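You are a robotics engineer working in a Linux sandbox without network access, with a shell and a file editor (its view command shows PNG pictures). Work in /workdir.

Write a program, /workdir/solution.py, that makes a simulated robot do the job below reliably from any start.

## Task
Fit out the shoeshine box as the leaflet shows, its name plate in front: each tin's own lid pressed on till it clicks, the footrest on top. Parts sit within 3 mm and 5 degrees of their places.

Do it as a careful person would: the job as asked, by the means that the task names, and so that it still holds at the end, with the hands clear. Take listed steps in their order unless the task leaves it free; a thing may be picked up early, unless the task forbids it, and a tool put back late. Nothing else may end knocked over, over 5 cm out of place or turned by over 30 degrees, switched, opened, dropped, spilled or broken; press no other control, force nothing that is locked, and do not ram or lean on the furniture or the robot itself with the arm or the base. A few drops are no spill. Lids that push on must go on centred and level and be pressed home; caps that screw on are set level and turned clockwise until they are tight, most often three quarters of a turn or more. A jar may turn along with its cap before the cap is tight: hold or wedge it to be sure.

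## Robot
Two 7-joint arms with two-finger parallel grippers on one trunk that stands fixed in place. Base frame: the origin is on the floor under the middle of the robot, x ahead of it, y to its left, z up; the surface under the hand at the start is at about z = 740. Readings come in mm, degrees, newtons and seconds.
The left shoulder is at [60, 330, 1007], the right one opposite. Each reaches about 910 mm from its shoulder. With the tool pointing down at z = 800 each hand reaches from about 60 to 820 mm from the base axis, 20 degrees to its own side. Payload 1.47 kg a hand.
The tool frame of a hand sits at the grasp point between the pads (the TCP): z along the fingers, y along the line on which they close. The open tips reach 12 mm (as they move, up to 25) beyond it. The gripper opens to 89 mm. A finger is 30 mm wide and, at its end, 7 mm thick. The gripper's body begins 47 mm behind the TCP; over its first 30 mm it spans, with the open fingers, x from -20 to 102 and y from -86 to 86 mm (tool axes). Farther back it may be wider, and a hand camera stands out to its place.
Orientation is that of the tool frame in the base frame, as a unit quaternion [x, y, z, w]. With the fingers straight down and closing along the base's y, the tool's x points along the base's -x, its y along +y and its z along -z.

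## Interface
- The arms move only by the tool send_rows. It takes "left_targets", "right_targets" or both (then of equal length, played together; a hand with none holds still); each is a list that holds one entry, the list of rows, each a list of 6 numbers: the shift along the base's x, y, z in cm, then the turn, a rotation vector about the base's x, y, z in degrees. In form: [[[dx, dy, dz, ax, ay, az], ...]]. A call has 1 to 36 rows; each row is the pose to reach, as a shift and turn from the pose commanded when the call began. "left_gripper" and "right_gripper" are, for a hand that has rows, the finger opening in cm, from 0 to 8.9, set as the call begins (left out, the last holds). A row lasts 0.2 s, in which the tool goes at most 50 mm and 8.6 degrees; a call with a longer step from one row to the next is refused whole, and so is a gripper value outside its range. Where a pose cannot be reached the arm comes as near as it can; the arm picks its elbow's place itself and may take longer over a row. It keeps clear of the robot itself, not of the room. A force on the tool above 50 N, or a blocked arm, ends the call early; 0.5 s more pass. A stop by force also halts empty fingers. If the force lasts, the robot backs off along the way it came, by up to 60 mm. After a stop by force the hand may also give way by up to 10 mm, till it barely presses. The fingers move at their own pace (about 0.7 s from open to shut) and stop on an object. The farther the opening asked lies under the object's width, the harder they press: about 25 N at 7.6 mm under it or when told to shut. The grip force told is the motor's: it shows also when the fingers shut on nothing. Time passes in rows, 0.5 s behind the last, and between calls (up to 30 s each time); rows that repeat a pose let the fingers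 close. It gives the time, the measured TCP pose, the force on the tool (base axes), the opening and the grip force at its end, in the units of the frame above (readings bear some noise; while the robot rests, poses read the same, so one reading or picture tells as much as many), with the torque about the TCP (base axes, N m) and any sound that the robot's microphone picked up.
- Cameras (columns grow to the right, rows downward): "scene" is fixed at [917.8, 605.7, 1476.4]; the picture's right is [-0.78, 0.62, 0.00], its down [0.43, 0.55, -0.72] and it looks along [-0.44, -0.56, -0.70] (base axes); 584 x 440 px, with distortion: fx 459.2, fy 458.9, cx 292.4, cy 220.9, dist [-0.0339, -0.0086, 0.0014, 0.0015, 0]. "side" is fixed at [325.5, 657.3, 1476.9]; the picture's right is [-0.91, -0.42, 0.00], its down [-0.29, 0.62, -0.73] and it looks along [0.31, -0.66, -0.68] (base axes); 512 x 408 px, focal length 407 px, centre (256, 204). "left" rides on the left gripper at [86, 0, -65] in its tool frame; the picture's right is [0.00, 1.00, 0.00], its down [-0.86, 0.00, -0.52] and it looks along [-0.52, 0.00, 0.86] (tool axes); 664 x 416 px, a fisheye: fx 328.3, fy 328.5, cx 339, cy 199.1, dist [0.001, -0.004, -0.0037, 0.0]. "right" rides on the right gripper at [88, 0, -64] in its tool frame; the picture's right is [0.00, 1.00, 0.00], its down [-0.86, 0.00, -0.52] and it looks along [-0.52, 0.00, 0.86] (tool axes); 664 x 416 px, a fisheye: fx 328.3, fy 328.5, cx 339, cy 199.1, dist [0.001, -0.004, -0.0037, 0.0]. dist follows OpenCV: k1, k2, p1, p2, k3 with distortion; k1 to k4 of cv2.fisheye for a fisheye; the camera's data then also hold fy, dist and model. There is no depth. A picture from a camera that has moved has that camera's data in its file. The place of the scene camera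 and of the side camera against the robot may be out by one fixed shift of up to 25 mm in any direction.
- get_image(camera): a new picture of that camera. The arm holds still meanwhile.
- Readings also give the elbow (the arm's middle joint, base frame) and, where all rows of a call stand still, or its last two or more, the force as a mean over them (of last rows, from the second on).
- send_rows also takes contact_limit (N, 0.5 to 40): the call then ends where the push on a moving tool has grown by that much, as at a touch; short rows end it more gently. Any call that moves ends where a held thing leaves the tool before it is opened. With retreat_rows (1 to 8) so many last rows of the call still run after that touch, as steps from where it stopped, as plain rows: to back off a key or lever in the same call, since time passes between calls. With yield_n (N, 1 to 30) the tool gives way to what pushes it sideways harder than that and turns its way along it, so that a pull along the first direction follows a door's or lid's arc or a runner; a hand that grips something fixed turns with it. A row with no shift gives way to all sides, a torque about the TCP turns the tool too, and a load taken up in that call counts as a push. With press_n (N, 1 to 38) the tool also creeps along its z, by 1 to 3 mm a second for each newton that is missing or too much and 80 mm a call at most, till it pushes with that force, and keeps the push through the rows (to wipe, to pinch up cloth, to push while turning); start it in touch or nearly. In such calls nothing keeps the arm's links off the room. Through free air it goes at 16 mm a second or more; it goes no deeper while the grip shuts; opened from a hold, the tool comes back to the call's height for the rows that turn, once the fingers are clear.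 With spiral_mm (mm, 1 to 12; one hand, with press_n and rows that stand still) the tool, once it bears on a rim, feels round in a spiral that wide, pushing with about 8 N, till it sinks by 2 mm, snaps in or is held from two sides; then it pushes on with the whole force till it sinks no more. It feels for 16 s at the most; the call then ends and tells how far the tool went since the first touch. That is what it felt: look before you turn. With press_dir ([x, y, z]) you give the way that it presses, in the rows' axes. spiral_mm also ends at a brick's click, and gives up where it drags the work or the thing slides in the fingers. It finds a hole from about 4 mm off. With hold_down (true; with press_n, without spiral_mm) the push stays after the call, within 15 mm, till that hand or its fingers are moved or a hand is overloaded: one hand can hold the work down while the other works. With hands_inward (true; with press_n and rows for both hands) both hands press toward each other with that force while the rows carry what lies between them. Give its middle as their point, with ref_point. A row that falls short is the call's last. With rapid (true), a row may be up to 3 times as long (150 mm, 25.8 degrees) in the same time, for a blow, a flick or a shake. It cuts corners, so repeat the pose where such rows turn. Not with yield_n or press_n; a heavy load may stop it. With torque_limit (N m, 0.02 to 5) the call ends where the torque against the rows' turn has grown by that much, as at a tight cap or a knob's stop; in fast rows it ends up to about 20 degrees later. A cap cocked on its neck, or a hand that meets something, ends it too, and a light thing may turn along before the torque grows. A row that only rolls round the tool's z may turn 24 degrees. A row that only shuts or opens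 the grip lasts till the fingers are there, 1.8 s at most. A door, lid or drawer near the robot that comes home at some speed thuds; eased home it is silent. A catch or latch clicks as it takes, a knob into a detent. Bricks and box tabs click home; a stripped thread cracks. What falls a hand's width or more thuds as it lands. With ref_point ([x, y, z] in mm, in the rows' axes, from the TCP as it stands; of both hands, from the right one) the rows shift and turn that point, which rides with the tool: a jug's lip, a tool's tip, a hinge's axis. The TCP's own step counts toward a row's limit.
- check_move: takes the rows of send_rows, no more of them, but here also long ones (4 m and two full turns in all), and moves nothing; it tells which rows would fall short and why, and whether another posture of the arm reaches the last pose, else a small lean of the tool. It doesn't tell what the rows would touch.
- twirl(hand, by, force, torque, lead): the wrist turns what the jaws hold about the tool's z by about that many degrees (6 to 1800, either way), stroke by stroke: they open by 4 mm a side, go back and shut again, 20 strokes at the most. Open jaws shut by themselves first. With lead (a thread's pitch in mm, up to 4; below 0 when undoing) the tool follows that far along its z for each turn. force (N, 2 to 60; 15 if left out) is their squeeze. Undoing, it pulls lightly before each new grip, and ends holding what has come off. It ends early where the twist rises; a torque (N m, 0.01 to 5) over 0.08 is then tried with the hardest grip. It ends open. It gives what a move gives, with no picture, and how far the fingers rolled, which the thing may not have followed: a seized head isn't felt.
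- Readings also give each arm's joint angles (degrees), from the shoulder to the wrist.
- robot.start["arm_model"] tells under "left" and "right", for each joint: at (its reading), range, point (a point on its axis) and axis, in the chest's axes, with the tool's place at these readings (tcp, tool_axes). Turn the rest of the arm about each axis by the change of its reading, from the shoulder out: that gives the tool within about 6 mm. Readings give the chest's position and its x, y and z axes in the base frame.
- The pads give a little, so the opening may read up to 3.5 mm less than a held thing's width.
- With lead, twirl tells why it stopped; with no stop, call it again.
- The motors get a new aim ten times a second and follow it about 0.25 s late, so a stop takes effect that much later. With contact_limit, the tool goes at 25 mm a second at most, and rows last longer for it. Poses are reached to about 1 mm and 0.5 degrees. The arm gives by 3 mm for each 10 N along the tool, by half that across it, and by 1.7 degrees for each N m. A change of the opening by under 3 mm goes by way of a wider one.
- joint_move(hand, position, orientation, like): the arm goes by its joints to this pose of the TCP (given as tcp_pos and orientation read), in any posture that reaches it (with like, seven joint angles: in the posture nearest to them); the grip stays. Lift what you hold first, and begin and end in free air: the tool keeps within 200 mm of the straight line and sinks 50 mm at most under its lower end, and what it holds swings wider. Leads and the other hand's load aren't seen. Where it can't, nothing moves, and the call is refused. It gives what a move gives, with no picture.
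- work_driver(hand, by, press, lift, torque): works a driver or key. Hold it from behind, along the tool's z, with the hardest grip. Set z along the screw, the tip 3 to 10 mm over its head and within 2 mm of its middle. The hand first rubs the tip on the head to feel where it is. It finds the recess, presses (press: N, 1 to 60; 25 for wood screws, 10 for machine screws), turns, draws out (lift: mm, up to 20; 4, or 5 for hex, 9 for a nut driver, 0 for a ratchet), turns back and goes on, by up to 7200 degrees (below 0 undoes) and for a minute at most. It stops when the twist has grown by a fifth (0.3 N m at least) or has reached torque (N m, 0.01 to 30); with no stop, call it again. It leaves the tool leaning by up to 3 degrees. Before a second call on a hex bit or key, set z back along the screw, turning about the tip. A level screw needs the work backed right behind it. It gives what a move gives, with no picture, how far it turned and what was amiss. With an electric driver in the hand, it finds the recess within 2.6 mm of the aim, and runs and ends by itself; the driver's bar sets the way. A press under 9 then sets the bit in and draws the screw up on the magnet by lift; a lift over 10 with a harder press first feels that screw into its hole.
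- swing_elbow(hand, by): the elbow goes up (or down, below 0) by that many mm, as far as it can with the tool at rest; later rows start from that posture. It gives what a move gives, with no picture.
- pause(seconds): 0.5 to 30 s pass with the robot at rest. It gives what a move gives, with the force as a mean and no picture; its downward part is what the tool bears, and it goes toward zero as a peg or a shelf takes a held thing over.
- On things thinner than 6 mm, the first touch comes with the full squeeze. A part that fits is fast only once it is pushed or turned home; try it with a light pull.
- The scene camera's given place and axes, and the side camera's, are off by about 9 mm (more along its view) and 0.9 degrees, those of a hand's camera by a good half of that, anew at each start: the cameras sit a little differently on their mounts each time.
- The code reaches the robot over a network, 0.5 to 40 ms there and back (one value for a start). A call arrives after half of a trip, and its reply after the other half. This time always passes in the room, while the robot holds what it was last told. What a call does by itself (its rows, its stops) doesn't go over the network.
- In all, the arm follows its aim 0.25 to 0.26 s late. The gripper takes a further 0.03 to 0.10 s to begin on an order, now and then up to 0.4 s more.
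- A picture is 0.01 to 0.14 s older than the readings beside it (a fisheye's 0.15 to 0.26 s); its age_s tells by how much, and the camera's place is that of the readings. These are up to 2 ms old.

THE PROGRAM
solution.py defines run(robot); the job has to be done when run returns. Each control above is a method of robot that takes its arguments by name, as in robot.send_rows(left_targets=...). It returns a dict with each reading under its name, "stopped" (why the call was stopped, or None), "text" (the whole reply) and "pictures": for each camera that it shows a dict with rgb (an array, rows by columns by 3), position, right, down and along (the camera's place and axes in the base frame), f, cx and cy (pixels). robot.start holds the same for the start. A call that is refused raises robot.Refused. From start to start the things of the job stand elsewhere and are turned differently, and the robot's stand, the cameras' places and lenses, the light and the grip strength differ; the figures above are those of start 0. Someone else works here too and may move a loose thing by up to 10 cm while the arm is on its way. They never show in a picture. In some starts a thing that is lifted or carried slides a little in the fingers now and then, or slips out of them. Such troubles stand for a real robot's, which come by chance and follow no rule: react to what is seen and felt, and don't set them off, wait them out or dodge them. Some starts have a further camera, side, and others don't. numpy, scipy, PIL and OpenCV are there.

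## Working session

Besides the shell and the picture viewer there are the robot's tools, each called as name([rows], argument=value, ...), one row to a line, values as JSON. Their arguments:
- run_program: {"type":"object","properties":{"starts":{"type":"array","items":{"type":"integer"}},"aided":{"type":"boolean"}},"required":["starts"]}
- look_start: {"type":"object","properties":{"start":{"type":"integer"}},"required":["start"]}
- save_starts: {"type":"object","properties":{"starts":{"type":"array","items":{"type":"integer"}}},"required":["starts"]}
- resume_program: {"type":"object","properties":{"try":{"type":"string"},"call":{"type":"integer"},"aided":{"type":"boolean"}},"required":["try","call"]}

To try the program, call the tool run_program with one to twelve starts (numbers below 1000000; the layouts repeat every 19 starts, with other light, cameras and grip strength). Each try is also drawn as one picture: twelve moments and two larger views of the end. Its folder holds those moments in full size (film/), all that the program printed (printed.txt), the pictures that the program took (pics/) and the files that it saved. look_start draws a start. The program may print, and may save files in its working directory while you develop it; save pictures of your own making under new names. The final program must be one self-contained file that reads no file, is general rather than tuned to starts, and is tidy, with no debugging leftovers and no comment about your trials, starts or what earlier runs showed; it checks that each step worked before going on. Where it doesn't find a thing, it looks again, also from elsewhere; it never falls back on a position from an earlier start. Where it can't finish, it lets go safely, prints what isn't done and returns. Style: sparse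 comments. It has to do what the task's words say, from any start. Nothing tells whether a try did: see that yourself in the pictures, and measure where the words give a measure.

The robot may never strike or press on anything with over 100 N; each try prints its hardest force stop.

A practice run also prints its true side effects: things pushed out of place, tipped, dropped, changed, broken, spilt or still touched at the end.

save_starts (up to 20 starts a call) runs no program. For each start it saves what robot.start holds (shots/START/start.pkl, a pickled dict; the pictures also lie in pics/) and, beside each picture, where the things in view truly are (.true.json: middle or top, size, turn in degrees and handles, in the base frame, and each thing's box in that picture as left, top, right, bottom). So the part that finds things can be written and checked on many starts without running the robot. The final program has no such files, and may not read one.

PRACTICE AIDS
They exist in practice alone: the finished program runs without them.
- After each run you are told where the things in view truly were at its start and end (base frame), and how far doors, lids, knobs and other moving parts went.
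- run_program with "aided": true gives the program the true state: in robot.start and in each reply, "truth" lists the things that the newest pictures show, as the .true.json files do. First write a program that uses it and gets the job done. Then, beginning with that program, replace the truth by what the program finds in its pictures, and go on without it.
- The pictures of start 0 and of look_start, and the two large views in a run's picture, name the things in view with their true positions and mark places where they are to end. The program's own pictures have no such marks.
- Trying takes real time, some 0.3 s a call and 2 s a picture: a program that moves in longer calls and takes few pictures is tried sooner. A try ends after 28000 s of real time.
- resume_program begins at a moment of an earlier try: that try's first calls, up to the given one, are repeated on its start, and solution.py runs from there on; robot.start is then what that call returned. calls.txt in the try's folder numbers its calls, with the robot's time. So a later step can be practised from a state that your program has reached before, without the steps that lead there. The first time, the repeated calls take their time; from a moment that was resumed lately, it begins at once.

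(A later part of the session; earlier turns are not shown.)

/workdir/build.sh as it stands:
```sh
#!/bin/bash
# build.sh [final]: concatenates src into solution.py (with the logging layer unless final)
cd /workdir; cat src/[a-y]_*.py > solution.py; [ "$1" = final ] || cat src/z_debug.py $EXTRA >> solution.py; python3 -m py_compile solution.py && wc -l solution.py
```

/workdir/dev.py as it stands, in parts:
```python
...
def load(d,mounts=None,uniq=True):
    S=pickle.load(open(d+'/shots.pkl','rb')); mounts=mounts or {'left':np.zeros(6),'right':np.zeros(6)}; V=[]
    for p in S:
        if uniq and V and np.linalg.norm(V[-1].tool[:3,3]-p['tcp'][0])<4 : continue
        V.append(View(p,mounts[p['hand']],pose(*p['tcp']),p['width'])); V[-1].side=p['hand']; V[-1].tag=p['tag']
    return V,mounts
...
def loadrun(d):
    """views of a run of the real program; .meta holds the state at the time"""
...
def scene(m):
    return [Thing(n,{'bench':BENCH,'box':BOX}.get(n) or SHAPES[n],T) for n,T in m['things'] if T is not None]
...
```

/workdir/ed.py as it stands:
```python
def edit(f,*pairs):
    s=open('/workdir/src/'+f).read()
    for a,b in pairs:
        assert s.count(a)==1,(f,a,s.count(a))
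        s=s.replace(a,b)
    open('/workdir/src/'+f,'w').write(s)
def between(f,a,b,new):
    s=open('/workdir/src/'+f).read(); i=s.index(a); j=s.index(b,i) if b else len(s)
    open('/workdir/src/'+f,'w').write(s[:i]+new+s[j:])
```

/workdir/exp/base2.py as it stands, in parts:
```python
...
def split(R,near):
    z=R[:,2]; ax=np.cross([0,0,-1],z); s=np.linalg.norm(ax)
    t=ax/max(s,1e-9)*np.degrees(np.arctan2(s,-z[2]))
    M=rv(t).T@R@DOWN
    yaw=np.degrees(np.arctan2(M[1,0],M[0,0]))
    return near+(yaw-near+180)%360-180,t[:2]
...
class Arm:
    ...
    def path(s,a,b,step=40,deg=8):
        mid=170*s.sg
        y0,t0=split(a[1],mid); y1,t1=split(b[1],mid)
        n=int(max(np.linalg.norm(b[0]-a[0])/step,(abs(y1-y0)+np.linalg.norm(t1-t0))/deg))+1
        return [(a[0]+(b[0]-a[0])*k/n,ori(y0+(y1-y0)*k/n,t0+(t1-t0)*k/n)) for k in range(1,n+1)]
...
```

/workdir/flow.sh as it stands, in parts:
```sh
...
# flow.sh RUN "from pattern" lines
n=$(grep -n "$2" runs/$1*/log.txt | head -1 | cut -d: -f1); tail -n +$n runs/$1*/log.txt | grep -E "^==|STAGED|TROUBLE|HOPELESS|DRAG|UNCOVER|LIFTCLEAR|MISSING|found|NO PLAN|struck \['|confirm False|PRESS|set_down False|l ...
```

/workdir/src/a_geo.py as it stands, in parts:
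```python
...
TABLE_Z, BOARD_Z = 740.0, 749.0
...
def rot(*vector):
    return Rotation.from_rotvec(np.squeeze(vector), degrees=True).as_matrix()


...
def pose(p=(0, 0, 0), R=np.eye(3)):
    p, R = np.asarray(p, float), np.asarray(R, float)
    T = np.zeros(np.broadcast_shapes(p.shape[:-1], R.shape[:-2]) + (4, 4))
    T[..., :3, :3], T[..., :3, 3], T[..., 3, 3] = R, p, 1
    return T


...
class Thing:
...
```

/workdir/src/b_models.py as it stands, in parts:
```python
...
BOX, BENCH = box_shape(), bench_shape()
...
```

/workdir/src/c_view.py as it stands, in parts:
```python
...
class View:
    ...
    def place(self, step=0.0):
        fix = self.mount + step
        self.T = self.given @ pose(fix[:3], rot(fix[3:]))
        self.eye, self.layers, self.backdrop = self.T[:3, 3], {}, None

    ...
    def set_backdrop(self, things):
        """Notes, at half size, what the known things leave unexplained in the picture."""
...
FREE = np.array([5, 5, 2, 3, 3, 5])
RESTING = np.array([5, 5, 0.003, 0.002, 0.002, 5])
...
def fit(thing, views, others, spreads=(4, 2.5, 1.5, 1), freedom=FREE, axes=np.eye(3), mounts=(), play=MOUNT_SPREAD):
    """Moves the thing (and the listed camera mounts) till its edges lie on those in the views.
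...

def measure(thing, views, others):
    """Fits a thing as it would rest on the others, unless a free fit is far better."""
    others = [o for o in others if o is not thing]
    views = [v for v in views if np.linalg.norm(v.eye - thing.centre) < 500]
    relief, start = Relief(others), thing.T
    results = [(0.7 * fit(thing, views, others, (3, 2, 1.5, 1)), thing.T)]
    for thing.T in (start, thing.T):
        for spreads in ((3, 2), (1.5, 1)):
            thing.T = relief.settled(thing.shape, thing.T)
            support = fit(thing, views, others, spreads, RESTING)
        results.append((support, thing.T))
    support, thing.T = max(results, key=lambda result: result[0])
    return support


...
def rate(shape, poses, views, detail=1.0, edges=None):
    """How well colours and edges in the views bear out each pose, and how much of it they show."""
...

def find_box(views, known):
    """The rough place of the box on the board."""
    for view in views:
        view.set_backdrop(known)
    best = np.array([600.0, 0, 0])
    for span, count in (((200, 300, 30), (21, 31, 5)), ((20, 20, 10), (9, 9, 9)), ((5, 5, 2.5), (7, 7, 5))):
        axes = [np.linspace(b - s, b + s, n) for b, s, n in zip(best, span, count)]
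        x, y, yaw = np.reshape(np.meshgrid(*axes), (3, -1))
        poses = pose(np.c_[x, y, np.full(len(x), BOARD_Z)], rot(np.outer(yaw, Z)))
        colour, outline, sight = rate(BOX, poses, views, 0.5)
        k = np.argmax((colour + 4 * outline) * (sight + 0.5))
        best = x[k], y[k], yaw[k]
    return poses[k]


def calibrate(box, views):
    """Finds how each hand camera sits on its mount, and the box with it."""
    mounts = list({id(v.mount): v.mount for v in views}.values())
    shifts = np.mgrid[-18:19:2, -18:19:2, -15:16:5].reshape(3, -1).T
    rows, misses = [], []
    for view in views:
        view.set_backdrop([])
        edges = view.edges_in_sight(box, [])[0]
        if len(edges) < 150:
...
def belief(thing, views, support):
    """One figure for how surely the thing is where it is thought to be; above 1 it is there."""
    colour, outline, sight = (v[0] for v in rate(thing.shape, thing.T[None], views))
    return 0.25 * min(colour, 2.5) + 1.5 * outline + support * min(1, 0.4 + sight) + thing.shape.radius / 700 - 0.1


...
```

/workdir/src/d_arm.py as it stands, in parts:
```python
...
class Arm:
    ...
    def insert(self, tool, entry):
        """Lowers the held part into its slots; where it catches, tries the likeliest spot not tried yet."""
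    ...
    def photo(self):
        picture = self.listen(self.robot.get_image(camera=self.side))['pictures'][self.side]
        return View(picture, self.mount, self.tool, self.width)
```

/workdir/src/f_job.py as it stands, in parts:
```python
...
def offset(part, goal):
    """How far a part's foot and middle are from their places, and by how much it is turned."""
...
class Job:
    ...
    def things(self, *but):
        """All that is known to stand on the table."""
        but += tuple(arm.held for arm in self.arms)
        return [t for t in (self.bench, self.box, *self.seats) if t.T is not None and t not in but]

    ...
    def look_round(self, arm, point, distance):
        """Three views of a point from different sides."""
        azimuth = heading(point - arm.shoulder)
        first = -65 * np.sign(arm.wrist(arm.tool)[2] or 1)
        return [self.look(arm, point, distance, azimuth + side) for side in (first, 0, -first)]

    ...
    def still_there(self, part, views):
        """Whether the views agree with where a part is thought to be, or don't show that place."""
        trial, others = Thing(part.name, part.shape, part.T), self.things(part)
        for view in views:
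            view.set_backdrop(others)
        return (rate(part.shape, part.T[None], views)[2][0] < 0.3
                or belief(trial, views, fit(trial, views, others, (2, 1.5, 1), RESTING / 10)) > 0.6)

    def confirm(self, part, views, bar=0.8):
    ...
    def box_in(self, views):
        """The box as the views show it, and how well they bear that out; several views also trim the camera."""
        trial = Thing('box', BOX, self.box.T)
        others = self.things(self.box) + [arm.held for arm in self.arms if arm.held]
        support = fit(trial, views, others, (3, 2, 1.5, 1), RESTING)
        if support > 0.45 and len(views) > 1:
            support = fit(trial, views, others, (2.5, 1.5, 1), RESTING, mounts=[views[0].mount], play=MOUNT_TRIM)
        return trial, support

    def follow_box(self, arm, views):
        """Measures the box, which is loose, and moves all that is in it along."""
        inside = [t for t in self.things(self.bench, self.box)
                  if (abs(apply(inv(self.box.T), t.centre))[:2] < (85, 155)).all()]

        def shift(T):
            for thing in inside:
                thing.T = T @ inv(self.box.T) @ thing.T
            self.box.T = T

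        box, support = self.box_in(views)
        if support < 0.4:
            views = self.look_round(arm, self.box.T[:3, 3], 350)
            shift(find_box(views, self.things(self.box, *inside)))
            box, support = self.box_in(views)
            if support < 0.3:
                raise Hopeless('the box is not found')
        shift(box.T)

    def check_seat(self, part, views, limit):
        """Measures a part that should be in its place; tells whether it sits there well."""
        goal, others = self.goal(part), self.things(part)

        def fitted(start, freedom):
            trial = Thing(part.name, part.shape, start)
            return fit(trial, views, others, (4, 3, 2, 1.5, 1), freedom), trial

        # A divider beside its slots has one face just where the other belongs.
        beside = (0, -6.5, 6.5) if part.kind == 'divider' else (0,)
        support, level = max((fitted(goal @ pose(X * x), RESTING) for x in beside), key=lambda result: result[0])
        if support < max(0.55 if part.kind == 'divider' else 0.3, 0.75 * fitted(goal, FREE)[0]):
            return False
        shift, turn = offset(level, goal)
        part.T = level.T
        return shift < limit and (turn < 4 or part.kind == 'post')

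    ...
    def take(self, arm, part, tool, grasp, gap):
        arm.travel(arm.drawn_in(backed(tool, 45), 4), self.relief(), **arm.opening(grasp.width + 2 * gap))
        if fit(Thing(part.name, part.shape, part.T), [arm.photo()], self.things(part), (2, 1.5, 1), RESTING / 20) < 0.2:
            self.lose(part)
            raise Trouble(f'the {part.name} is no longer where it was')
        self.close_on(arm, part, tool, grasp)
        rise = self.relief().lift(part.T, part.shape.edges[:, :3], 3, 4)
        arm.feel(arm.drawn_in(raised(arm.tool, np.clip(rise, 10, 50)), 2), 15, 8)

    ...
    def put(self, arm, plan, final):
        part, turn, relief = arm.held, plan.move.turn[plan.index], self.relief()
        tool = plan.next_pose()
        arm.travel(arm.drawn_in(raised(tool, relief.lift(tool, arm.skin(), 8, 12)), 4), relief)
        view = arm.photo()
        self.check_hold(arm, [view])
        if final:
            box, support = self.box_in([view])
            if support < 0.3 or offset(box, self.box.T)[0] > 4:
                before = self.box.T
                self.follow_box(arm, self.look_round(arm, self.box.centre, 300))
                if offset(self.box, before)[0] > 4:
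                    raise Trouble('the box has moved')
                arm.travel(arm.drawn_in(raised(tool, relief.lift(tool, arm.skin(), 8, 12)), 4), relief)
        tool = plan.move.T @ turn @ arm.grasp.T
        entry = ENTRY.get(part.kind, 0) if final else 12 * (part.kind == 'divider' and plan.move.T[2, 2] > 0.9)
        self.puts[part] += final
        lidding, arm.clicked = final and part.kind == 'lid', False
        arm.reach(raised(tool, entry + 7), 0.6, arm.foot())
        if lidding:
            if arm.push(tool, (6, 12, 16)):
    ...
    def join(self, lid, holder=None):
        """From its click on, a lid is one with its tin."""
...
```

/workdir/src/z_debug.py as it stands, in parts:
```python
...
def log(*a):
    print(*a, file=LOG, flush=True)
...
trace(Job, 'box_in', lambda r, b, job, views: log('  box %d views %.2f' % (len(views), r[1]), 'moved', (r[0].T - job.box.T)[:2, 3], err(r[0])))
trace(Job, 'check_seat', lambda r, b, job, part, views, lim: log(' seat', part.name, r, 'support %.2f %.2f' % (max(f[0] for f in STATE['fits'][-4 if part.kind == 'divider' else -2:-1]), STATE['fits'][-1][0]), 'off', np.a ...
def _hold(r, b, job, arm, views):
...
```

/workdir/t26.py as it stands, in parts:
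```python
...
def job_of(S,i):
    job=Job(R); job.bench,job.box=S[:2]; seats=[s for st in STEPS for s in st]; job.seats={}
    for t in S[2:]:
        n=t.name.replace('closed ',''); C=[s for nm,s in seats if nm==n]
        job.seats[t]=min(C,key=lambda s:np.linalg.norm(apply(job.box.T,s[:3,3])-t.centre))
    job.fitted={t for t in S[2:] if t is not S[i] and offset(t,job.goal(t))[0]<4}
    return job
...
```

```bash
cd /workdir && for s in 94 87; do echo "--- $s"; grep -E "TRIAL|plan|inserted|TROUBLE|^==|seat post|found post|confirm|LIFT|DRAG|hold" runs/028_start$s/log.txt | sed -n '/^== post/,$p' | sed -E 's/ wrist .*\] ([a-zA-Z]+)$/ \1/; s/ +/ /g; s/TRIAL //; s/tilt [0-9.]+\//t/; s/ call [0-9]+ t [0-9]+//' | cut -c1-130 | head -75; done
```

```text
--- 94
== post pic 22
 confirm True belief 1.81 support 0.50 err [0.9 0.6 0.6] t90
 plan right cost 3.7 w 40 gap 7.0 at [ 0. 22.5 93.7] tilt 16>75 az -90 goal
 TROUBLE the post slipped out of the fingers call 71 pic 25
 found post 1.85 [ 476. -392. 762.] err [-0.7 0.3 -1.6] t98
== post pic 29
 confirm True belief 1.92 support 0.68 err [ 0.3 -0. -1.6] t98
 plan right cost 3.6 w 40 gap 7.0 at [ 0. 22.5 93.7] tilt 23>75 az -90 goal
 hold prior err [ 1.6 -10.9 12.1] t10 pic 33
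 inserted True [0.6 0.1 4. ] calls 7 from call 105
new [-0.5 -2.6] True 7 [ 0.2 -2.6 4. ] 1.2] t11
 inserted True [ 0.5 -0.2 1.8] calls 3 from call 120
new [-0.1 0.8] True 3 [0.4 0.6 1.8] 8.9] t23
 inserted False [-0.2 -0.4 -8.3] calls 3 from call 135
new [0.7 0.2] False 3 [ 0.5 -0.2 -8.3] 8. ] t28
old [-0.3 -1.6] False 3 [-0.2 -2.1 -8.3] 4. ] t36
 TROUBLE the post slipped out of the fingers call 161 pic 38
 found post 1.20 [ 615. -219. 793.] err [-0. 0.5 -0.2] t68
== post pic 42
 confirm True belief 1.27 support 0.65 err [ 0.4 -0.2 -0.1] t68
 plan right cost 1.9 w 40 gap 7.0 at [ 0. 23. 81.3] tilt 24>45 az -90 goal
 hold prior err [-0.3 -0.7 4.1] t1 yaw 0.1 pic 46
 inserted True [ 0.2 -0.9 4.4] calls 5 from call 189
== post pic 47
 seat post True support 0.58 0.58 off [0.1 1.4] err [-0.2 0.1 0. ] t0 yaw 1.5
== post pic 50
 confirm True belief 2.15 support 0.73 err [ 0.7 0.7 -0. ] t90
 plan right cost 2.4 w 40 gap 7.0 at [ 0. 23.7 94. ] tilt 30>60 az -90 goal
 hold prior err [ 0.1 0.3 -0.1] t0 yaw -0.0 pic 54
 inserted True [-0.6 0.7 -0.1] calls 3 from call 232
new [ 0.2 -2.5] True 3 [-0.5 -1.8 -0.1] lt 0.1/0 yaw 0.2
 inserted True [ 0.4 -2.8 -0.4] calls 9 from call 240
new [-0.6 3.2] True 9 [-0.2 0.4 -0.4] t 0.3/0 yaw -0.1
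 inserted True [ 0.3 3.3 -0.4] calls 19 from call 260
new [ 0.1 -3.5] True 19 [ 0.4 -0.2 -0.4] t 0.1/1 yaw -0.1
old [-0.1 -2.3] True 5 [ 0.8 -1.1 -0.7] lt 0.3/1 yaw 0.3
 inserted True [ 0.4 -0.2 -0.5] calls 3 from call 296
new [-0.4 -1. ] True 3 [ 0. -1.2 -0.5] lt 0.3/0 yaw 0.0
 inserted True [ 0.2 0.4 -0.5] calls 3 from call 307
new [-0.4 1.1] True 3 [-0.2 1.5 -0.5] t 0.2/1 yaw -0.0
 inserted True [-0.3 0.8 -0.4] calls 3 from call 318
new [-0. -1.2] True 3 [-0.3 -0.4 -0.4] lt 0.0/1 yaw 0.1
old [0.2 1.7] True 19 [ 0.3 -1.6 -0.4] lt 0.2/0 yaw 0.0
 inserted True [-0.3 0.2 -0.6] calls 3 from call 352
new [-1. -0.5] True 3 [-1.3 -0.3 -0.6] lt 0.2/0 yaw 0.1
 inserted True [ 0.4 -0.2 -0.6] calls 3 from call 359
new [-0.6 -0.3] True 3 [-0.2 -0.5 -0.6] lt 0.2/0 yaw 0.1
 inserted True [ 0.8 -0. -0.8] calls 3 from call 373
new [-0.8 0. ] True 3 [ 0. 0. -0.8] t 0.1/0 yaw -0.1
old [-0. -0.6] True 3 [-0.2 -0.5 -0.6] lt 0.4/0 yaw 0.0
 inserted True [-0.1 0. -0.8] calls 3 from call 389
== post pic 67
 seat post False support 0.56 0.56 off [4.9 0.5] err [-0.1 0.9 -0. ] t0 yaw -0.2
 confirm True belief 0.88 support 0.45 err [-0.5 0.6 0. ] t0 yaw -0.2
 plan left cost 0.7 w 40 gap 7.0 at [ 0. -1.3 142. ] tilt 15>15 az -90 goal
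 hold prior err [0.2 0.3 0.2] t1 yaw -0.7 pic 71
 inserted True [ 0.2 -4. -0.1] calls 21 from call 415
== post pic 72
 seat post False support 0.50 0.50 off [5.3 0.1] err [-0.3 -0.5 -0. ] t0 yaw -0.5
 confirm True belief 0.88 support 0.40 err [-0.1 -0.2 0.4] t0 yaw -0.6
 plan left cost 0.7 w 40 gap 7.0 at [ 0. -1.3 142. ] tilt 14>15 az -90 goal
 hold prior err [-0.2 -0.6 0.5] t0 yaw -0.5 pic 76
 inserted True [-0.2 -4.5 0.4] calls 29 from call 459
== post pic 77
 seat post False support 0.29 0.28 off [4.6 0.4] err [ 0.4 1.1 -0. ] t0 yaw 0.1
 confirm True belief 0.90 support 0.42 err [ 0.9 -0.2 0.4] t0 yaw 0.1
 plan left cost 0.7 w 40 gap 7.0 at [ 0. -1.3 142. ] tilt 14>15 az -90 goal
 hold prior err [0. 0.5 0.7] t1 yaw -0.3 pic 81
 inserted True [-0.3 -3.8 0.5] calls 23 from call 508
== post pic 82
 seat post False support 0.33 0.31 off [3.4 5.8] err [-0.2 2. -0. ] t0 yaw -5.3
 confirm True belief 0.88 support 0.41 err [-0.1 -0.3 0.5] t0 yaw 0.6
 plan left cost 0.7 w 40 gap 7.0 at [ 0. -1.3 142. ] tilt 14>15 az -89 goal
 hold prior err [-0. -0.1 0.3] t1 yaw 0.3 pic 86
 inserted True [-0.3 -2.1 0.2] calls 19 from call 555
--- 87
== post pic 22
 confirm True belief 2.09 support 0.71 err [ 0.5 -0.4 -0.4] t94
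 plan right cost 3.1 w 40 gap 7.0 at [ 0. 23. 81.3] tilt 49>45 az -90 goal
 TROUBLE the post slipped out of the fingers call 72 pic 25
 found post 1.86 [ 543. -338. 765.] err [-0.5 0.1 0. ] t90
== post pic 29
 confirm True belief 1.92 support 0.71 err [-0.3 -0. 0. ] t90
 plan right cost 2.4 w 40 gap 7.0 at [ 0. 23.7 94. ] tilt 30>60 az -90 goal
 hold prior err [ 0.2 0.7 -0.2] t0 yaw 0.4 pic 33
 inserted True [-0.1 1.3 0.1] calls 5 from call 110
new [-0.5 -2.6] True 5 [-0.6 -1.4 0.1] t 0.2/0 yaw -0.1
 inserted True [ 0.2 -1.3 -0. ] calls 5 from call 119
new [-0.1 0.8] True 5 [ 0.1 -0.5 -0. ] lt 0.3/0 yaw 0.1
 inserted True [1. 0.1 0.1] calls 3 from call 133
new [0.7 0.2] True 3 [1.7 0.3 0.1] lt 0.4/0 yaw 0.0
old [-0.3 -1.6] True 9 [-0.1 -0.4 -0. ] t 0.1/0 yaw -0.3
 inserted True [ 0.8 -2.4 0.1] calls 13 from call 161
new [0.4 3.3] True 13 [1.2 0.9 0.1] lt 0.0/0 yaw 1.1
 inserted True [-0.4 1.9 -0.3] calls 11 from call 179
new [ 0.2 -2.5] True 11 [-0.2 -0.6 -0.3] t 0.4/1 yaw -0.0
 inserted True [-0.7 -3.2 0.1] calls 13 from call 198
new [-0.6 3.2] True 13 [-1.3 0. 0.1] lt 0.2/0 yaw 0.1
old [ 0.1 -3.5] True 25 [-0.6 -0.6 -0.1] t 0.1/1 yaw -0.1
 inserted True [0.4 1.2 0.1] calls 5 from call 251
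new [-0.1 -2.3] True 5 [ 0.3 -1.1 0.1] lt 0.3/1 yaw 0.3
 inserted True [ 0.5 0.2 -0. ] calls 3 from call 265
new [-0.4 -1. ] True 3 [ 0.1 -0.8 -0. ] lt 0.0/0 yaw 0.2
 inserted True [ 0.4 -0.6 -0.1] calls 3 from call 277
new [-0.4 1.1] True 3 [ 0. 0.5 -0.1] lt 0.2/0 yaw 0.1
old [-0. -1.2] True 43 [-0.4 -2.6 -0.1] t 0.2/1 yaw -0.0
 inserted True [ 0. -0.3 -0.1] calls 3 from call 328
== post pic 46
 seat post False support 0.26 0.34 off [6.5 0.2] err [0.1 2.3 0. ] t0 yaw -0.0
 confirm True belief 0.88 support 0.42 err [-0.3 1.2 0.7] t0 yaw 0.9
 plan right cost 0.2 w 12 gap 7.0 at [ 0. 0. 139.9] tilt 0>0 az -0 goal
 hold prior err [0. 1. 0.3] t1 yaw 0.1 pic 50
 inserted False [-5.3 1.2 44.5] calls 64 from call 354
 TROUBLE the post does not go into its place call 419 pic 50
 hold prior err [-0.1 0.1 0.6] t45 | fit 0.69 err [ 0.3 -0.8 1.3] tilt 44.8/45 pic 52
 hold prior err [-0.8 0.2 0.9] t90 pic 53
== post pic 54
 confirm True belief 2.05 support 0.67 err [ 0.5 -0.4 0. ] t90
 plan left cost 7.8 w 40 gap 7.0 at [ 0. 19.4 75. ] tilt 0>0 az -90 Stances
 hold prior err [ 0.2 -0.8 -0.1] t90 pic 58
== post pic 59
 confirm True belief 2.07 support 0.69 err [ 0.3 -0.7 -0. ] t90
 plan left cost 2.7 w 40 gap 7.0 at [ 0. 23.7 94. ] tilt 30>60 az -90 goal
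 hold prior err [-0.3 0.2 -0.4] t0 yaw 0.1 pic 63
 inserted True [ 0.3 -7.4 -0.6] calls 55 from call 488
== post pic 64
 seat post True support 0.32 0.33 off [1.2 0.2] err [ 0.5 9.5 -0. ] t0 yaw -0.2
== post pic 67
 confirm True belief 2.05 support 0.67 err [-0.1 -0.6 -0. ] t90
 plan left cost 2.8 w 40 gap 7.0 at [ 0. 23.7 94. ] tilt 30>60 az -90 goal
 hold prior err [ 0.4 0.1 -1.1] t0 yaw -0.4 pic 71
 inserted False [ 0.1 -6.4 46.4] calls 64 from call 586
new [0.2 1.7] False 64 [ 0.4 -4.8 46.4] t 0.2/0 yaw -0.5
 inserted True [ 0.1 -7.7 1.8] calls 59 from call 657
new [-1. -0.5] True 59 [-0.8 -8.2 1.8] t 0.3/0 yaw -0.2
 inserted True [-0.1 0.1 1.9] calls 5 from call 725
new [-0.6 -0.3] True 5 [-0.7 -0.2 1.9] t 0.1/0 yaw -0.3
old [-0.8 0. ] True 3 [-0.5 0.2 1.8] t 0.2/0 yaw -0.3
 inserted True [-1.2 0. 7. ] calls 7 from call 744
new [-0. -0.6] True 7 [-1.2 -0.6 7. ] lt 0.3/0 yaw 0.1
 inserted True [0.2 0.5 7.1] calls 3 from call 756
new [-0.6 -0.8] True 3 [-0.4 -0.3 7.1] lt 0.2/1 yaw 0.3
 inserted True [0.1 1.6 7. ] calls 5 from call 767
new [-0.7 -2.7] True 5 [-0.6 -1.1 7. ] lt 0.0/1 yaw 0.1
old [ 0.1 -2.2] True 11 [0.2 0. 6.8] lt 0.2/1 yaw 0.0
 inserted True [ 0.3 -0.3 6.8] calls 7 from call 800
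new [0.7 1.4] True 7 [1. 1.1 6.8] t 0.3/1 yaw -0.2
 inserted True [0.1 1.9 6.9] calls 9 from call 813
new [-1.2 0.5] True 9 [-1.1 2.4 6.9] lt 0.2/1 yaw 0.0
 inserted True [0.6 0.9 6.9] calls 7 from call 829
new [-0.7 0.1] True 7 [-0.1 1. 6.9] t 0.2/1 yaw -0.1
```

```bash
cd /workdir && export OMP_NUM_THREADS=1 && grep -E "  box " runs/028_start94/log.txt | sed -E 's/ tilt.*yaw/ yaw/; s/ +/ /g' | sed -n '17,32p'; cat > t38.py <<'E'
"""box_in after an unnoticed shift"""
exec(open('/workdir/t26.py').read().split("if __name__")[0])
def truebox(V,k):
    return np.array([t for t in V[k].meta['truth'] if 'box' in t['name']][0]['centre'])
V=loadrun('028_start94')
for ks in ((67,68,69),(71,),(72,73,74)):
    views=[V[k] for k in ks]; S=scene(views[-1].meta); box=S[1]; others=[t for t in S if t is not box]
    print(ks,'est',box.centre,'true',truebox(V,ks[-1]),views[0].mount)
    for dy in (0,2,4,6,8):
        t=Thing('box',BOX,pose((0,dy,0))@box.T); s=fit(t,views,others,(3,2,1.5,1),RESTING); print('  ',dy,round(s,2),t.centre)
    for v in views: v.set_backdrop([S[0]])
    d=np.arange(-12,13,2); c,o,_=rate(BOX,pose(np.outer(d,Y))@box.T,views); print(np.round(o,2))
E
python3 t38.py
```

```text
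 box 1 views 0.45 moved [1.6 2.8] err [ 2.3 6.5 -0. ] yaw 0.3
 box 1 views 0.46 moved [0. 3.4] err [ 0.7 7.1 -0. ] yaw 0.0
 box 1 views 0.49 moved [1.7 3. ] err [ 2.5 7.7 -0. ] yaw 1.1
 box 1 views 0.78 moved [ 0.9 -4.8] err [ 1.6 -0.1 -0. ] yaw 0.9
 box 1 views 0.48 moved [1.5 2.1] err [ 3.2 6.8 -0. ] yaw 0.9
 box 3 views 0.51 moved [-1. -0.6] err [ 0.7 5.1 -0. ] yaw 0.3
 box 1 views 0.36 moved [-0.3 1.4] err [ 0.4 6.5 -0. ] yaw 0.2
 box 3 views 0.47 moved [-0.3 0. ] err [ 0.4 5.1 -0. ] yaw 0.4
 box 1 views 0.39 moved [-0.3 1.4] err [ 0.1 6.6 -0. ] yaw 0.3
 box 3 views 0.46 moved [0.3 0.8] err [ 0.7 5.9 -0. ] yaw 0.5
 box 1 views 0.38 moved [-0.4 0.5] err [ 0.3 6.4 -0. ] yaw 0.3
 box 3 views 0.47 moved [-0.5 -0.2] err [ 0.1 4.7 -0. ] yaw 0.5
 box 1 views 0.42 moved [0.2 2.2] err [ 0.3 6.9 -0. ] yaw 0.5
 box 3 views 0.47 moved [-0.4 1.6] err [ 0.7 5.3 -0. ] yaw -0.4
 box 1 views 0.39 moved [-0.2 1.9] err [-0.4 7.2 -0. ] yaw -0.4
 box 3 views 0.47 moved [-0. -0.1] err [ 0.7 5.2 -0. ] yaw -0.4
(67, 68, 69) est [ 616.71 -116.31  774.  ] true [ 615. -122.  774.] [-3.63  0.62 -2.61  0.54  0.18  0.58]
   0 0.51 [ 615.7  -116.84  774.  ]
   2 0.52 [ 615.68 -112.98  774.  ]
   4 0.52 [ 615.69 -112.95  774.  ]
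   6 0.47 [ 615.64 -110.73  774.  ]
   8 0.47 [ 615.65 -109.48  774.  ]
[0.15 0.15 0.19 0.25 0.2  0.16 0.17 0.18 0.18 0.16 0.15 0.13 0.13]
(71,) est [ 615.7  -116.89  774.  ] true [ 615. -122.  774.] [ 1.73  1.74  0.62 -0.18 -0.43 -0.27]
   0 0.36 [ 615.42 -115.22  774.  ]
   2 0.37 [ 615.55 -114.34  774.  ]
   4 0.37 [ 615.54 -114.32  774.  ]
   6 0.38 [ 615.51 -109.56  774.  ]
   8 0.38 [ 615.52 -109.55  774.  ]
[0.16 0.13 0.14 0.21 0.2  0.14 0.14 0.14 0.12 0.11 0.1  0.08 0.07]
(72, 73, 74) est [ 615.7  -116.89  774.  ] true [ 615. -122.  774.] [ 1.73  1.74  0.62 -0.18 -0.43 -0.27]
   0 0.46 [ 615.24 -116.87  774.  ]
   2 0.47 [ 615.22 -113.82  774.  ]
   4 0.48 [ 615.19 -113.71  774.  ]
   6 0.43 [ 615.18 -112.46  774.  ]
   8 0.41 [ 615.13 -110.2   774.  ]
[0.18 0.18 0.22 0.29 0.25 0.2  0.21 0.21 0.2  0.18 0.16 0.14 0.14]
```

```bash
cd /workdir && export OMP_NUM_THREADS=1 && cat > /tmp/e1.py <<'E'
from ed import *
between('c_view.py','def find_box(views, known):','def calibrate(','''def find_box(views, known, near=None):
    """The rough place of the box, near a pose or anywhere on the board."""
    for view in views:
        view.set_backdrop(known)
    best, scans = near, [((14, 14, 2), (15, 15, 3))]
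    if near is None:
        best = pose((600, 0, BOARD_Z))
        scans = [((200, 300, 30), (21, 31, 5)), ((20, 20, 10), (9, 9, 9)), ((5, 5, 2.5), (7, 7, 5))]
    for span, count in scans:
        x, y, yaw = np.reshape(np.meshgrid(*map(np.linspace, np.negative(span), span, count)), (3, -1))
        poses = best @ pose(np.c_[x, y, 0 * x], rot(np.outer(yaw, Z)))
        colour, outline, sight = rate(BOX, poses, views, 0.5)
        best = poses[np.argmax((colour + 4 * outline) * (sight + 0.5))]
    return best


''')
edit('f_job.py',("""        trial = Thing('box', BOX, self.box.T)
        others = self.things(self.box) + [arm.held for arm in self.arms if arm.held]
        support = fit(trial, views, others, (3, 2, 1.5, 1), RESTING)
""","""        others = self.things(self.box) + [arm.held for arm in self.arms if arm.held]
        starts = self.box.T, find_box(views, others, self.box.T)
        support, trial = best_fit(self.box, starts, views, others, (3, 2, 1.5, 1), RESTING)
"""),
("""
        def fitted(start, freedom):
            trial = Thing(part.name, part.shape, start)
            return fit(trial, views, others, (4, 3, 2, 1.5, 1), freedom), trial

        # A divider beside its slots has one face just where the other belongs.
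        beside = (0, -6.5, 6.5) if part.kind == 'divider' else (0,)
        support, level = max((fitted(goal @ pose(X * x), RESTING) for x in beside), key=lambda result: result[0])
        if support < max(0.55 if part.kind == 'divider' else 0.3, 0.75 * fitted(goal, FREE)[0]):
""","""        # A divider beside its slots has one face just where the other belongs.
        starts = [goal @ pose(X * x) for x in ((0, -6.5, 6.5) if part.kind == 'divider' else (0,))]
        support, level = best_fit(part, starts, views, others, (4, 3, 2, 1.5, 1), RESTING)
        free = best_fit(part, [goal], views, others, (4, 3, 2, 1.5, 1), FREE)[0]
        if support < max(0.55 if part.kind == 'divider' else 0.3, 0.75 * free):
"""),
("""        trial, others = Thing(part.name, part.shape, part.T), self.things(part)
        for view in views:
            view.set_backdrop(others)
        return (rate(part.shape, part.T[None], views)[2][0] < 0.3
                or belief(trial, views, fit(trial, views, others, (2, 1.5, 1), RESTING / 10)) > 0.6)
""","""        others = self.things(part)
        for view in views:
            view.set_backdrop(others)
        support, trial = best_fit(part, [part.T], views, others, (2, 1.5, 1), RESTING / 10)
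        return rate(part.shape, part.T[None], views)[2][0] < 0.3 or belief(trial, views, support) > 0.6
"""),
("""        if fit(Thing(part.name, part.shape, part.T), [arm.photo()], self.things(part), (2, 1.5, 1), RESTING / 20) < 0.2:
""","""        if best_fit(part, [part.T], [arm.photo()], self.things(part), (2, 1.5, 1), RESTING / 20)[0] < 0.2:
"""),
("""                if offset(self.box, before)[0] > 4:
""","""                if offset(self.box, before)[0] > 1.5:
"""))
edit('c_view.py',('''def measure(thing, views, others):
''','''def best_fit(thing, starts, views, others, spreads, freedom):
    """Fits copies of a thing from several starts; returns the best support and that copy."""
    copies = [Thing(thing.name, thing.shape, T) for T in starts]
    return max(((fit(copy, views, others, spreads, freedom), copy) for copy in copies), key=lambda result: result[0])


def measure(thing, views, others):
'''))
E
PYTHONPATH=. python3 /tmp/e1.py && cat > t38.py <<'E'
"""box_in after an unnoticed shift"""
exec(open('/workdir/t26.py').read().split("if __name__")[0])
rng=np.random.default_rng(1)
for run in sys.argv[1:]:
  V=loadrun(run); M=pickle.load(open(glob.glob(f'/workdir/runs/{run}*')[0]+'/meta.pkl','rb')); out=[]; t0=time.time()
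  L=open(glob.glob(f'/workdir/runs/{run}*')[0]+'/log.txt').read().split('\n'); import re
  sets=[]
  for l,n in zip(L,L[1:]):
    m=re.match(r'== (?!review).* pic (\d+)',l)
    if m and n.startswith('  box 3'): sets.append(range(int(m[1]),int(m[1])+3))
    m=re.match(r'  hold .* pic (\d+)',l)
    if m and n.startswith('  box 1'): sets.append([int(m[1])])
  for ks in sets:
    views=[V[k] for k in ks]; m=views[-1].meta; S=scene(m); tr=[t for t in m['truth'] if 'box' in t['name']]
    if not tr: continue
    job=job_of(S,2); res=[]
    for d in (np.zeros(3),np.r_[rng.uniform(-9,9,2),0]):
        job.box.T=pose(d)@job.box.T; keep=views[0].mount.copy()
        b,s=job.box_in(views); views[0].mount[:]=keep; [v.place() for v in views]
        res.append('%.1f/%.2f'%(np.linalg.norm((b.centre-tr[0]['centre'])[:2]),s))
    out.append(f"{len(views)}:"+'>'.join(res)); V.cache.clear()
  print(run,' '.join(out),'t %.1f'%((time.time()-t0)/len(out)/2),flush=True)
E
(python3 t38.py 028_start94 028_start87 > o1.txt &  python3 t38.py 026_start87 026_start91 > o2.txt; wait); cat o1.txt o2.txt
```

```text
028_start94 1:2.2/0.54>2.0/0.58 1:0.7/0.70>0.7/0.70 3:1.0/0.70>1.0/0.70 1:3.7/0.76>10.6/0.64 3:0.7/0.73>0.7/0.73 1:0.7/0.61>0.7/0.61 3:0.4/0.66>0.4/0.66 1:0.3/0.64>0.3/0.64 3:0.6/0.66>0.6/0.66 1:0.6/0.64>0.6/0.64 3:0.9/0.67>0.9/0.67 1:0.9/0.64>0.9/0.64 3:0.8/0.67>0.8/0.67 1:0.7/0.63>0.6/0.63 3:0.9/0.67>0.9/0.67 1:0.8/0.63>0.8/0.63 3:0.8/0.67>0.8/0.67 1:0.5/0.64>0.5/0.64 3:0.8/0.66>0.8/0.66 1:0.6/0.63>0.6/0.63 3:0.6/0.67>0.6/0.67 1:0.6/0.63>0.6/0.63 3:0.6/0.66>0.6/0.66 1:0.4/0.64>0.4/0.64 3:0.6/0.67>0.6/0.66 1:0.3/0.63>0.3/0.62 3:0.6/0.66>0.6/0.65 1:0.4/0.64>0.4/0.64 3:0.7/0.66>0.7/0.67 1:0.3/0.61>0.3/0.61 3:0.4/0.67>0.4/0.67 1:0.6/0.63>0.6/0.63 t 1.1
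028_start87 1:2.5/0.54>2.5/0.54 3:0.1/0.66>0.1/0.66 1:0.6/0.68>0.6/0.68 1:12.2/0.47>7.4/0.52 3:0.5/0.67>0.5/0.67 1:10.5/0.52>1.4/0.70 3:0.6/0.69>0.6/0.69 t 1.0
026_start87 1:0.4/0.68>0.4/0.68 3:0.4/0.70>0.4/0.70 1:0.3/0.73>1.4/0.58 3:0.8/0.71>0.8/0.71 1:5.9/0.49>1.2/0.51 1:0.2/0.65>0.2/0.65 3:0.9/0.68>0.9/0.68 1:0.3/0.76>0.3/0.72 3:0.6/0.70>0.6/0.71 1:0.1/0.75>0.1/0.75 3:0.9/0.67>0.9/0.67 1:0.9/0.75>8.8/0.53 3:1.2/0.73>1.2/0.73 1:0.8/0.72>0.8/0.72 3:1.1/0.65>1.1/0.65 1:0.4/0.67>8.7/0.58 3:0.9/0.69>0.9/0.69 1:0.3/0.74>8.7/0.59 3:1.1/0.73>1.1/0.73 1:0.9/0.69>8.1/0.61 3:1.1/0.68>1.1/0.68 1:0.2/0.74>0.2/0.74 3:0.7/0.68>0.7/0.68 1:0.6/0.70>0.6/0.70 3:0.9/0.67>0.9/0.67 1:1.1/0.65>1.1/0.65 3:1.3/0.70>1.3/0.70 1:1.4/0.75>1.4/0.75 3:1.2/0.70>5.3/0.47 1:0.6/0.68>0.7/0.68 3:0.7/0.71>0.7/0.71 t 1.2
026_start91 1:0.1/0.77>0.1/0.77 3:0.2/0.72>0.2/0.72 1:0.2/0.70>0.2/0.70 3:0.2/0.72>0.2/0.72 1:0.5/0.71>6.0/0.44 3:0.3/0.71>0.3/0.71 1:0.9/0.77>7.2/0.57 3:0.4/0.69>0.4/0.69 1:0.3/0.70>8.2/0.59 3:0.1/0.72>0.1/0.72 1:0.5/0.78>6.7/0.59 3:0.4/0.76>0.4/0.76 1:0.4/0.68>0.4/0.68 3:0.5/0.67>0.5/0.67 1:0.2/0.68>0.2/0.68 3:0.3/0.75>0.3/0.75 1:0.1/0.77>13.1/0.50 3:0.3/0.74>0.3/0.74 1:0.3/0.75>3.8/0.60 3:0.4/0.69>0.4/0.69 1:0.2/0.73>9.9/0.37 3:0.4/0.64>0.4/0.64 1:0.6/0.74>0.6/0.74 3:0.3/0.73>0.3/0.73 1:2.2/0.53>2.3/0.53 3:0.2/0.73>0.2/0.73 1:1.5/0.71>1.5/0.71 3:0.7/0.68>0.7/0.68 1:0.5/0.71>0.5/0.72 3:0.3/0.72>0.3/0.72 t 1.2
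```

```bash
cd /workdir && export OMP_NUM_THREADS=1 && cat runs/01[6-9]_*/log.txt runs/02[3-6]_*/log.txt | grep -E "^  box [36] views" | awk '{print $4}' | sort | awk '{b=int($1*20)/20; c[b]++} END{for(k in c) print k,c[k]}' | sort | paste -sd' '; grep -E "^  box [36] views 0\.[0-5]" runs/01[6-9]_*/log.txt runs/02[3-6]_*/log.txt | sed -E 's/runs.//; s/.log.txt//; s/ tilt.*//; s/ +/ /g' | awk '$5<0.57' | head -20; sed -i 's/rate(BOX, poses, views, 0.5)\n        best = poses/X/' src/c_view.py; python3 - <<'E'
import sys; sys.path.insert(0,'/workdir')
from ed import *
edit('c_view.py',("""        colour, outline, sight = rate(BOX, poses, views, 0.5)
        best =""","""        colour, outline, sight = rate(BOX, poses, views, 0.5 if near is None else 1)
        best ="""),("[((14, 14, 2), (15, 15, 3))]","[((12, 12, 1.5), (17, 17, 3))]"))
E
(python3 t38.py 026_start87 > o1.txt &  python3 t38.py 026_start91 > o2.txt; wait); cat o1.txt o2.txt
```

```text
0.2 1 0.35 1 0.4 1 0.5 5 0.55 3 0.6 37 0.65 151 0.7 248 0.75 58
025_start83: box 3 views 0.54 moved [-0.2 0.3] err [-0.1 -0. 0. ]
025_start83: box 3 views 0.52 moved [0.7 0.5] err [0.8 0. 0. ]
025_start84: box 6 views 0.43 moved [-0.9 0.3] err [-7.1 0.3 -0. ]
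025_start84: box 6 views 0.51 moved [-1.8 -0. ] err [-8.9 0.2 -0. ]
025_start84: box 6 views 0.51 moved [-0.1 0.2] err [-9. 0.5 -0. ]
025_start84: box 3 views 0.52 moved [0. 0.1] err [-9. 0.5 -0. ]
025_start84: box 6 views 0.39 moved [-0.7 -1. ] err [-8.8 9.5 -0. ]
026_start87: box 6 views 0.24 moved [1.4 0.2] err [ 6.9 8.8 -0. ]
026_start87 1:0.4/0.68>0.4/0.68 3:0.4/0.70>0.4/0.70 1:0.3/0.73>1.4/0.58 3:0.8/0.71>0.8/0.71 1:0.9/0.69>0.9/0.69 1:0.2/0.65>0.2/0.65 3:0.9/0.68>0.9/0.68 1:0.3/0.76>0.4/0.76 3:0.6/0.70>0.6/0.71 1:0.1/0.75>0.1/0.75 3:0.9/0.67>0.9/0.67 1:0.9/0.75>0.9/0.75 3:1.2/0.73>1.2/0.73 1:0.8/0.72>0.8/0.72 3:1.1/0.65>1.1/0.65 1:0.4/0.67>0.4/0.67 3:0.9/0.69>0.9/0.69 1:0.3/0.74>0.3/0.74 3:1.1/0.73>1.1/0.73 1:0.9/0.69>8.1/0.61 3:1.1/0.68>1.1/0.68 1:0.2/0.74>0.3/0.74 3:0.7/0.68>0.7/0.68 1:0.6/0.70>0.6/0.70 3:0.9/0.67>0.9/0.67 1:1.1/0.65>1.1/0.65 3:1.3/0.70>1.3/0.70 1:1.4/0.75>1.4/0.75 3:1.2/0.70>1.2/0.70 1:0.6/0.68>0.9/0.67 3:0.7/0.71>0.7/0.71 t 1.5
026_start91 1:0.1/0.77>0.1/0.77 3:0.2/0.72>0.2/0.72 1:0.2/0.70>0.2/0.70 3:0.2/0.72>0.2/0.72 1:0.5/0.71>0.5/0.71 3:0.3/0.71>0.3/0.71 1:0.9/0.77>0.9/0.77 3:0.4/0.69>0.4/0.69 1:0.3/0.70>0.3/0.70 3:0.1/0.72>0.1/0.72 1:0.5/0.78>0.5/0.78 3:0.4/0.76>0.4/0.76 1:0.4/0.68>11.6/0.50 3:0.5/0.67>0.5/0.67 1:0.2/0.68>5.3/0.56 3:0.3/0.75>0.3/0.75 1:0.1/0.77>0.1/0.77 3:0.3/0.74>0.3/0.74 1:0.3/0.75>8.7/0.64 3:0.4/0.69>0.4/0.69 1:0.2/0.73>6.3/0.61 3:0.4/0.64>0.4/0.64 1:0.6/0.74>0.6/0.74 3:0.3/0.73>0.3/0.73 1:2.2/0.53>2.4/0.53 3:0.2/0.73>0.3/0.73 1:1.5/0.71>1.5/0.70 3:0.7/0.68>0.7/0.68 1:0.5/0.71>12.8/0.64 3:0.3/0.72>0.3/0.72 t 1.5
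```

```bash
cd /workdir && cat > /tmp/e1.py <<'E'
from ed import *
edit('f_job.py',("""        if support > 0.45 and len(views) > 1:""","""        if support > 0.55 and len(views) > 1:"""),
("""        if support < 0.4:
            views = self.look_round(arm, self.box.T[:3, 3], 350)
            shift(find_box(views, self.things(self.box, *inside)))
            box, support = self.box_in(views)
""","""        if support < 0.55:
            wide = self.look_round(arm, self.box.T[:3, 3], 350)
            shift(find_box(wide, self.things(self.box, *inside)))
            box, support = max(self.box_in(wide), self.box_in(views), key=lambda result: result[1])
"""),("if support < 0.3 or offset(box, self.box.T)[0] > 4:","if support < 0.45 or offset(box, self.box.T)[0] > 4:"))
edit('z_debug.py',("STATE['fits'][-4 if part.kind == 'divider' else -2:-1]","STATE['fits'][-4 if part.kind == 'divider' else -2:-1]"))
E
PYTHONPATH=. python3 /tmp/e1.py; cat exp/drops2.py; EXTRA=exp/drops2.py ./build.sh
```

```text
# ======== practice only: lets each part fall once, to exercise the recovery
DROPPED, GIVEN, RNG = set(), set(), np.random.default_rng()
KINDS = globals().get('KINDS') or LIES
_travel = Arm.travel
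def travel(arm, end, relief, **options):
    part = arm.held
    if part and part not in DROPPED and part.kind in KINDS and np.linalg.norm((end - arm.tool)[:3, 3]) > 60:
        DROPPED.add(part)
        poses = [arm.tool]
        for T in arm.route(arm.tool, end, relief) + [end]: poses += arm.line(poses[-1], T, 30)
        off = np.r_[RNG.uniform(12, 40) * unit(RNG.normal(size=2)), 0]
        if part.name == 'long divider': off = np.array([RNG.uniform(100, 112), RNG.uniform(-20, 20), 0]) if RNG.random() < 0.6 else off
        _travel(arm, arm.drawn_in(raised(pose(off) @ end, 15), 4), relief, **options); arm.held = None
        poses, k = [pose(unit(RNG.normal(size=3) * (1, 1, 0)) * 12) @ arm.tool], 0
        log(' STAGED', part.name, part.centre.round(), 'box', STATE['job'].box.T[:2, 3].round())
        arm.send(poses[k:k + 3], **arm.opening(arm.width + 14))
        raise Dropped(part)
    return _travel(arm, end, relief, **options)
Arm.travel = travel
_adv = Job.advance
def advance(job):
    before = Counter(job.moves)
    try:
        r = _adv(job); job.fitted |= GIVEN; return r
    except Hopeless as h:
        part = next(iter(job.moves - before)); log(' HOPELESS', h, 'pic', len(META) - 1, 'call', STATE['calls'])
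        if part is None or len(GIVEN) > 4: raise
        for arm in job.arms:
            if arm.held: arm.feel(raised(arm.tool, TABLE_Z - arm.tool[2, 3])); arm.let_go(6)
        GIVEN.add(part); job.fitted.add(part); job.aside = [t for t in job.aside if t is not part]
        if part.T is None: part.T = pose((100, 900, 0))
        return True
Job.advance = advance
2148 solution.py
```

```bash
cd /workdir && ./build.sh
```

```text
2114 solution.py
```

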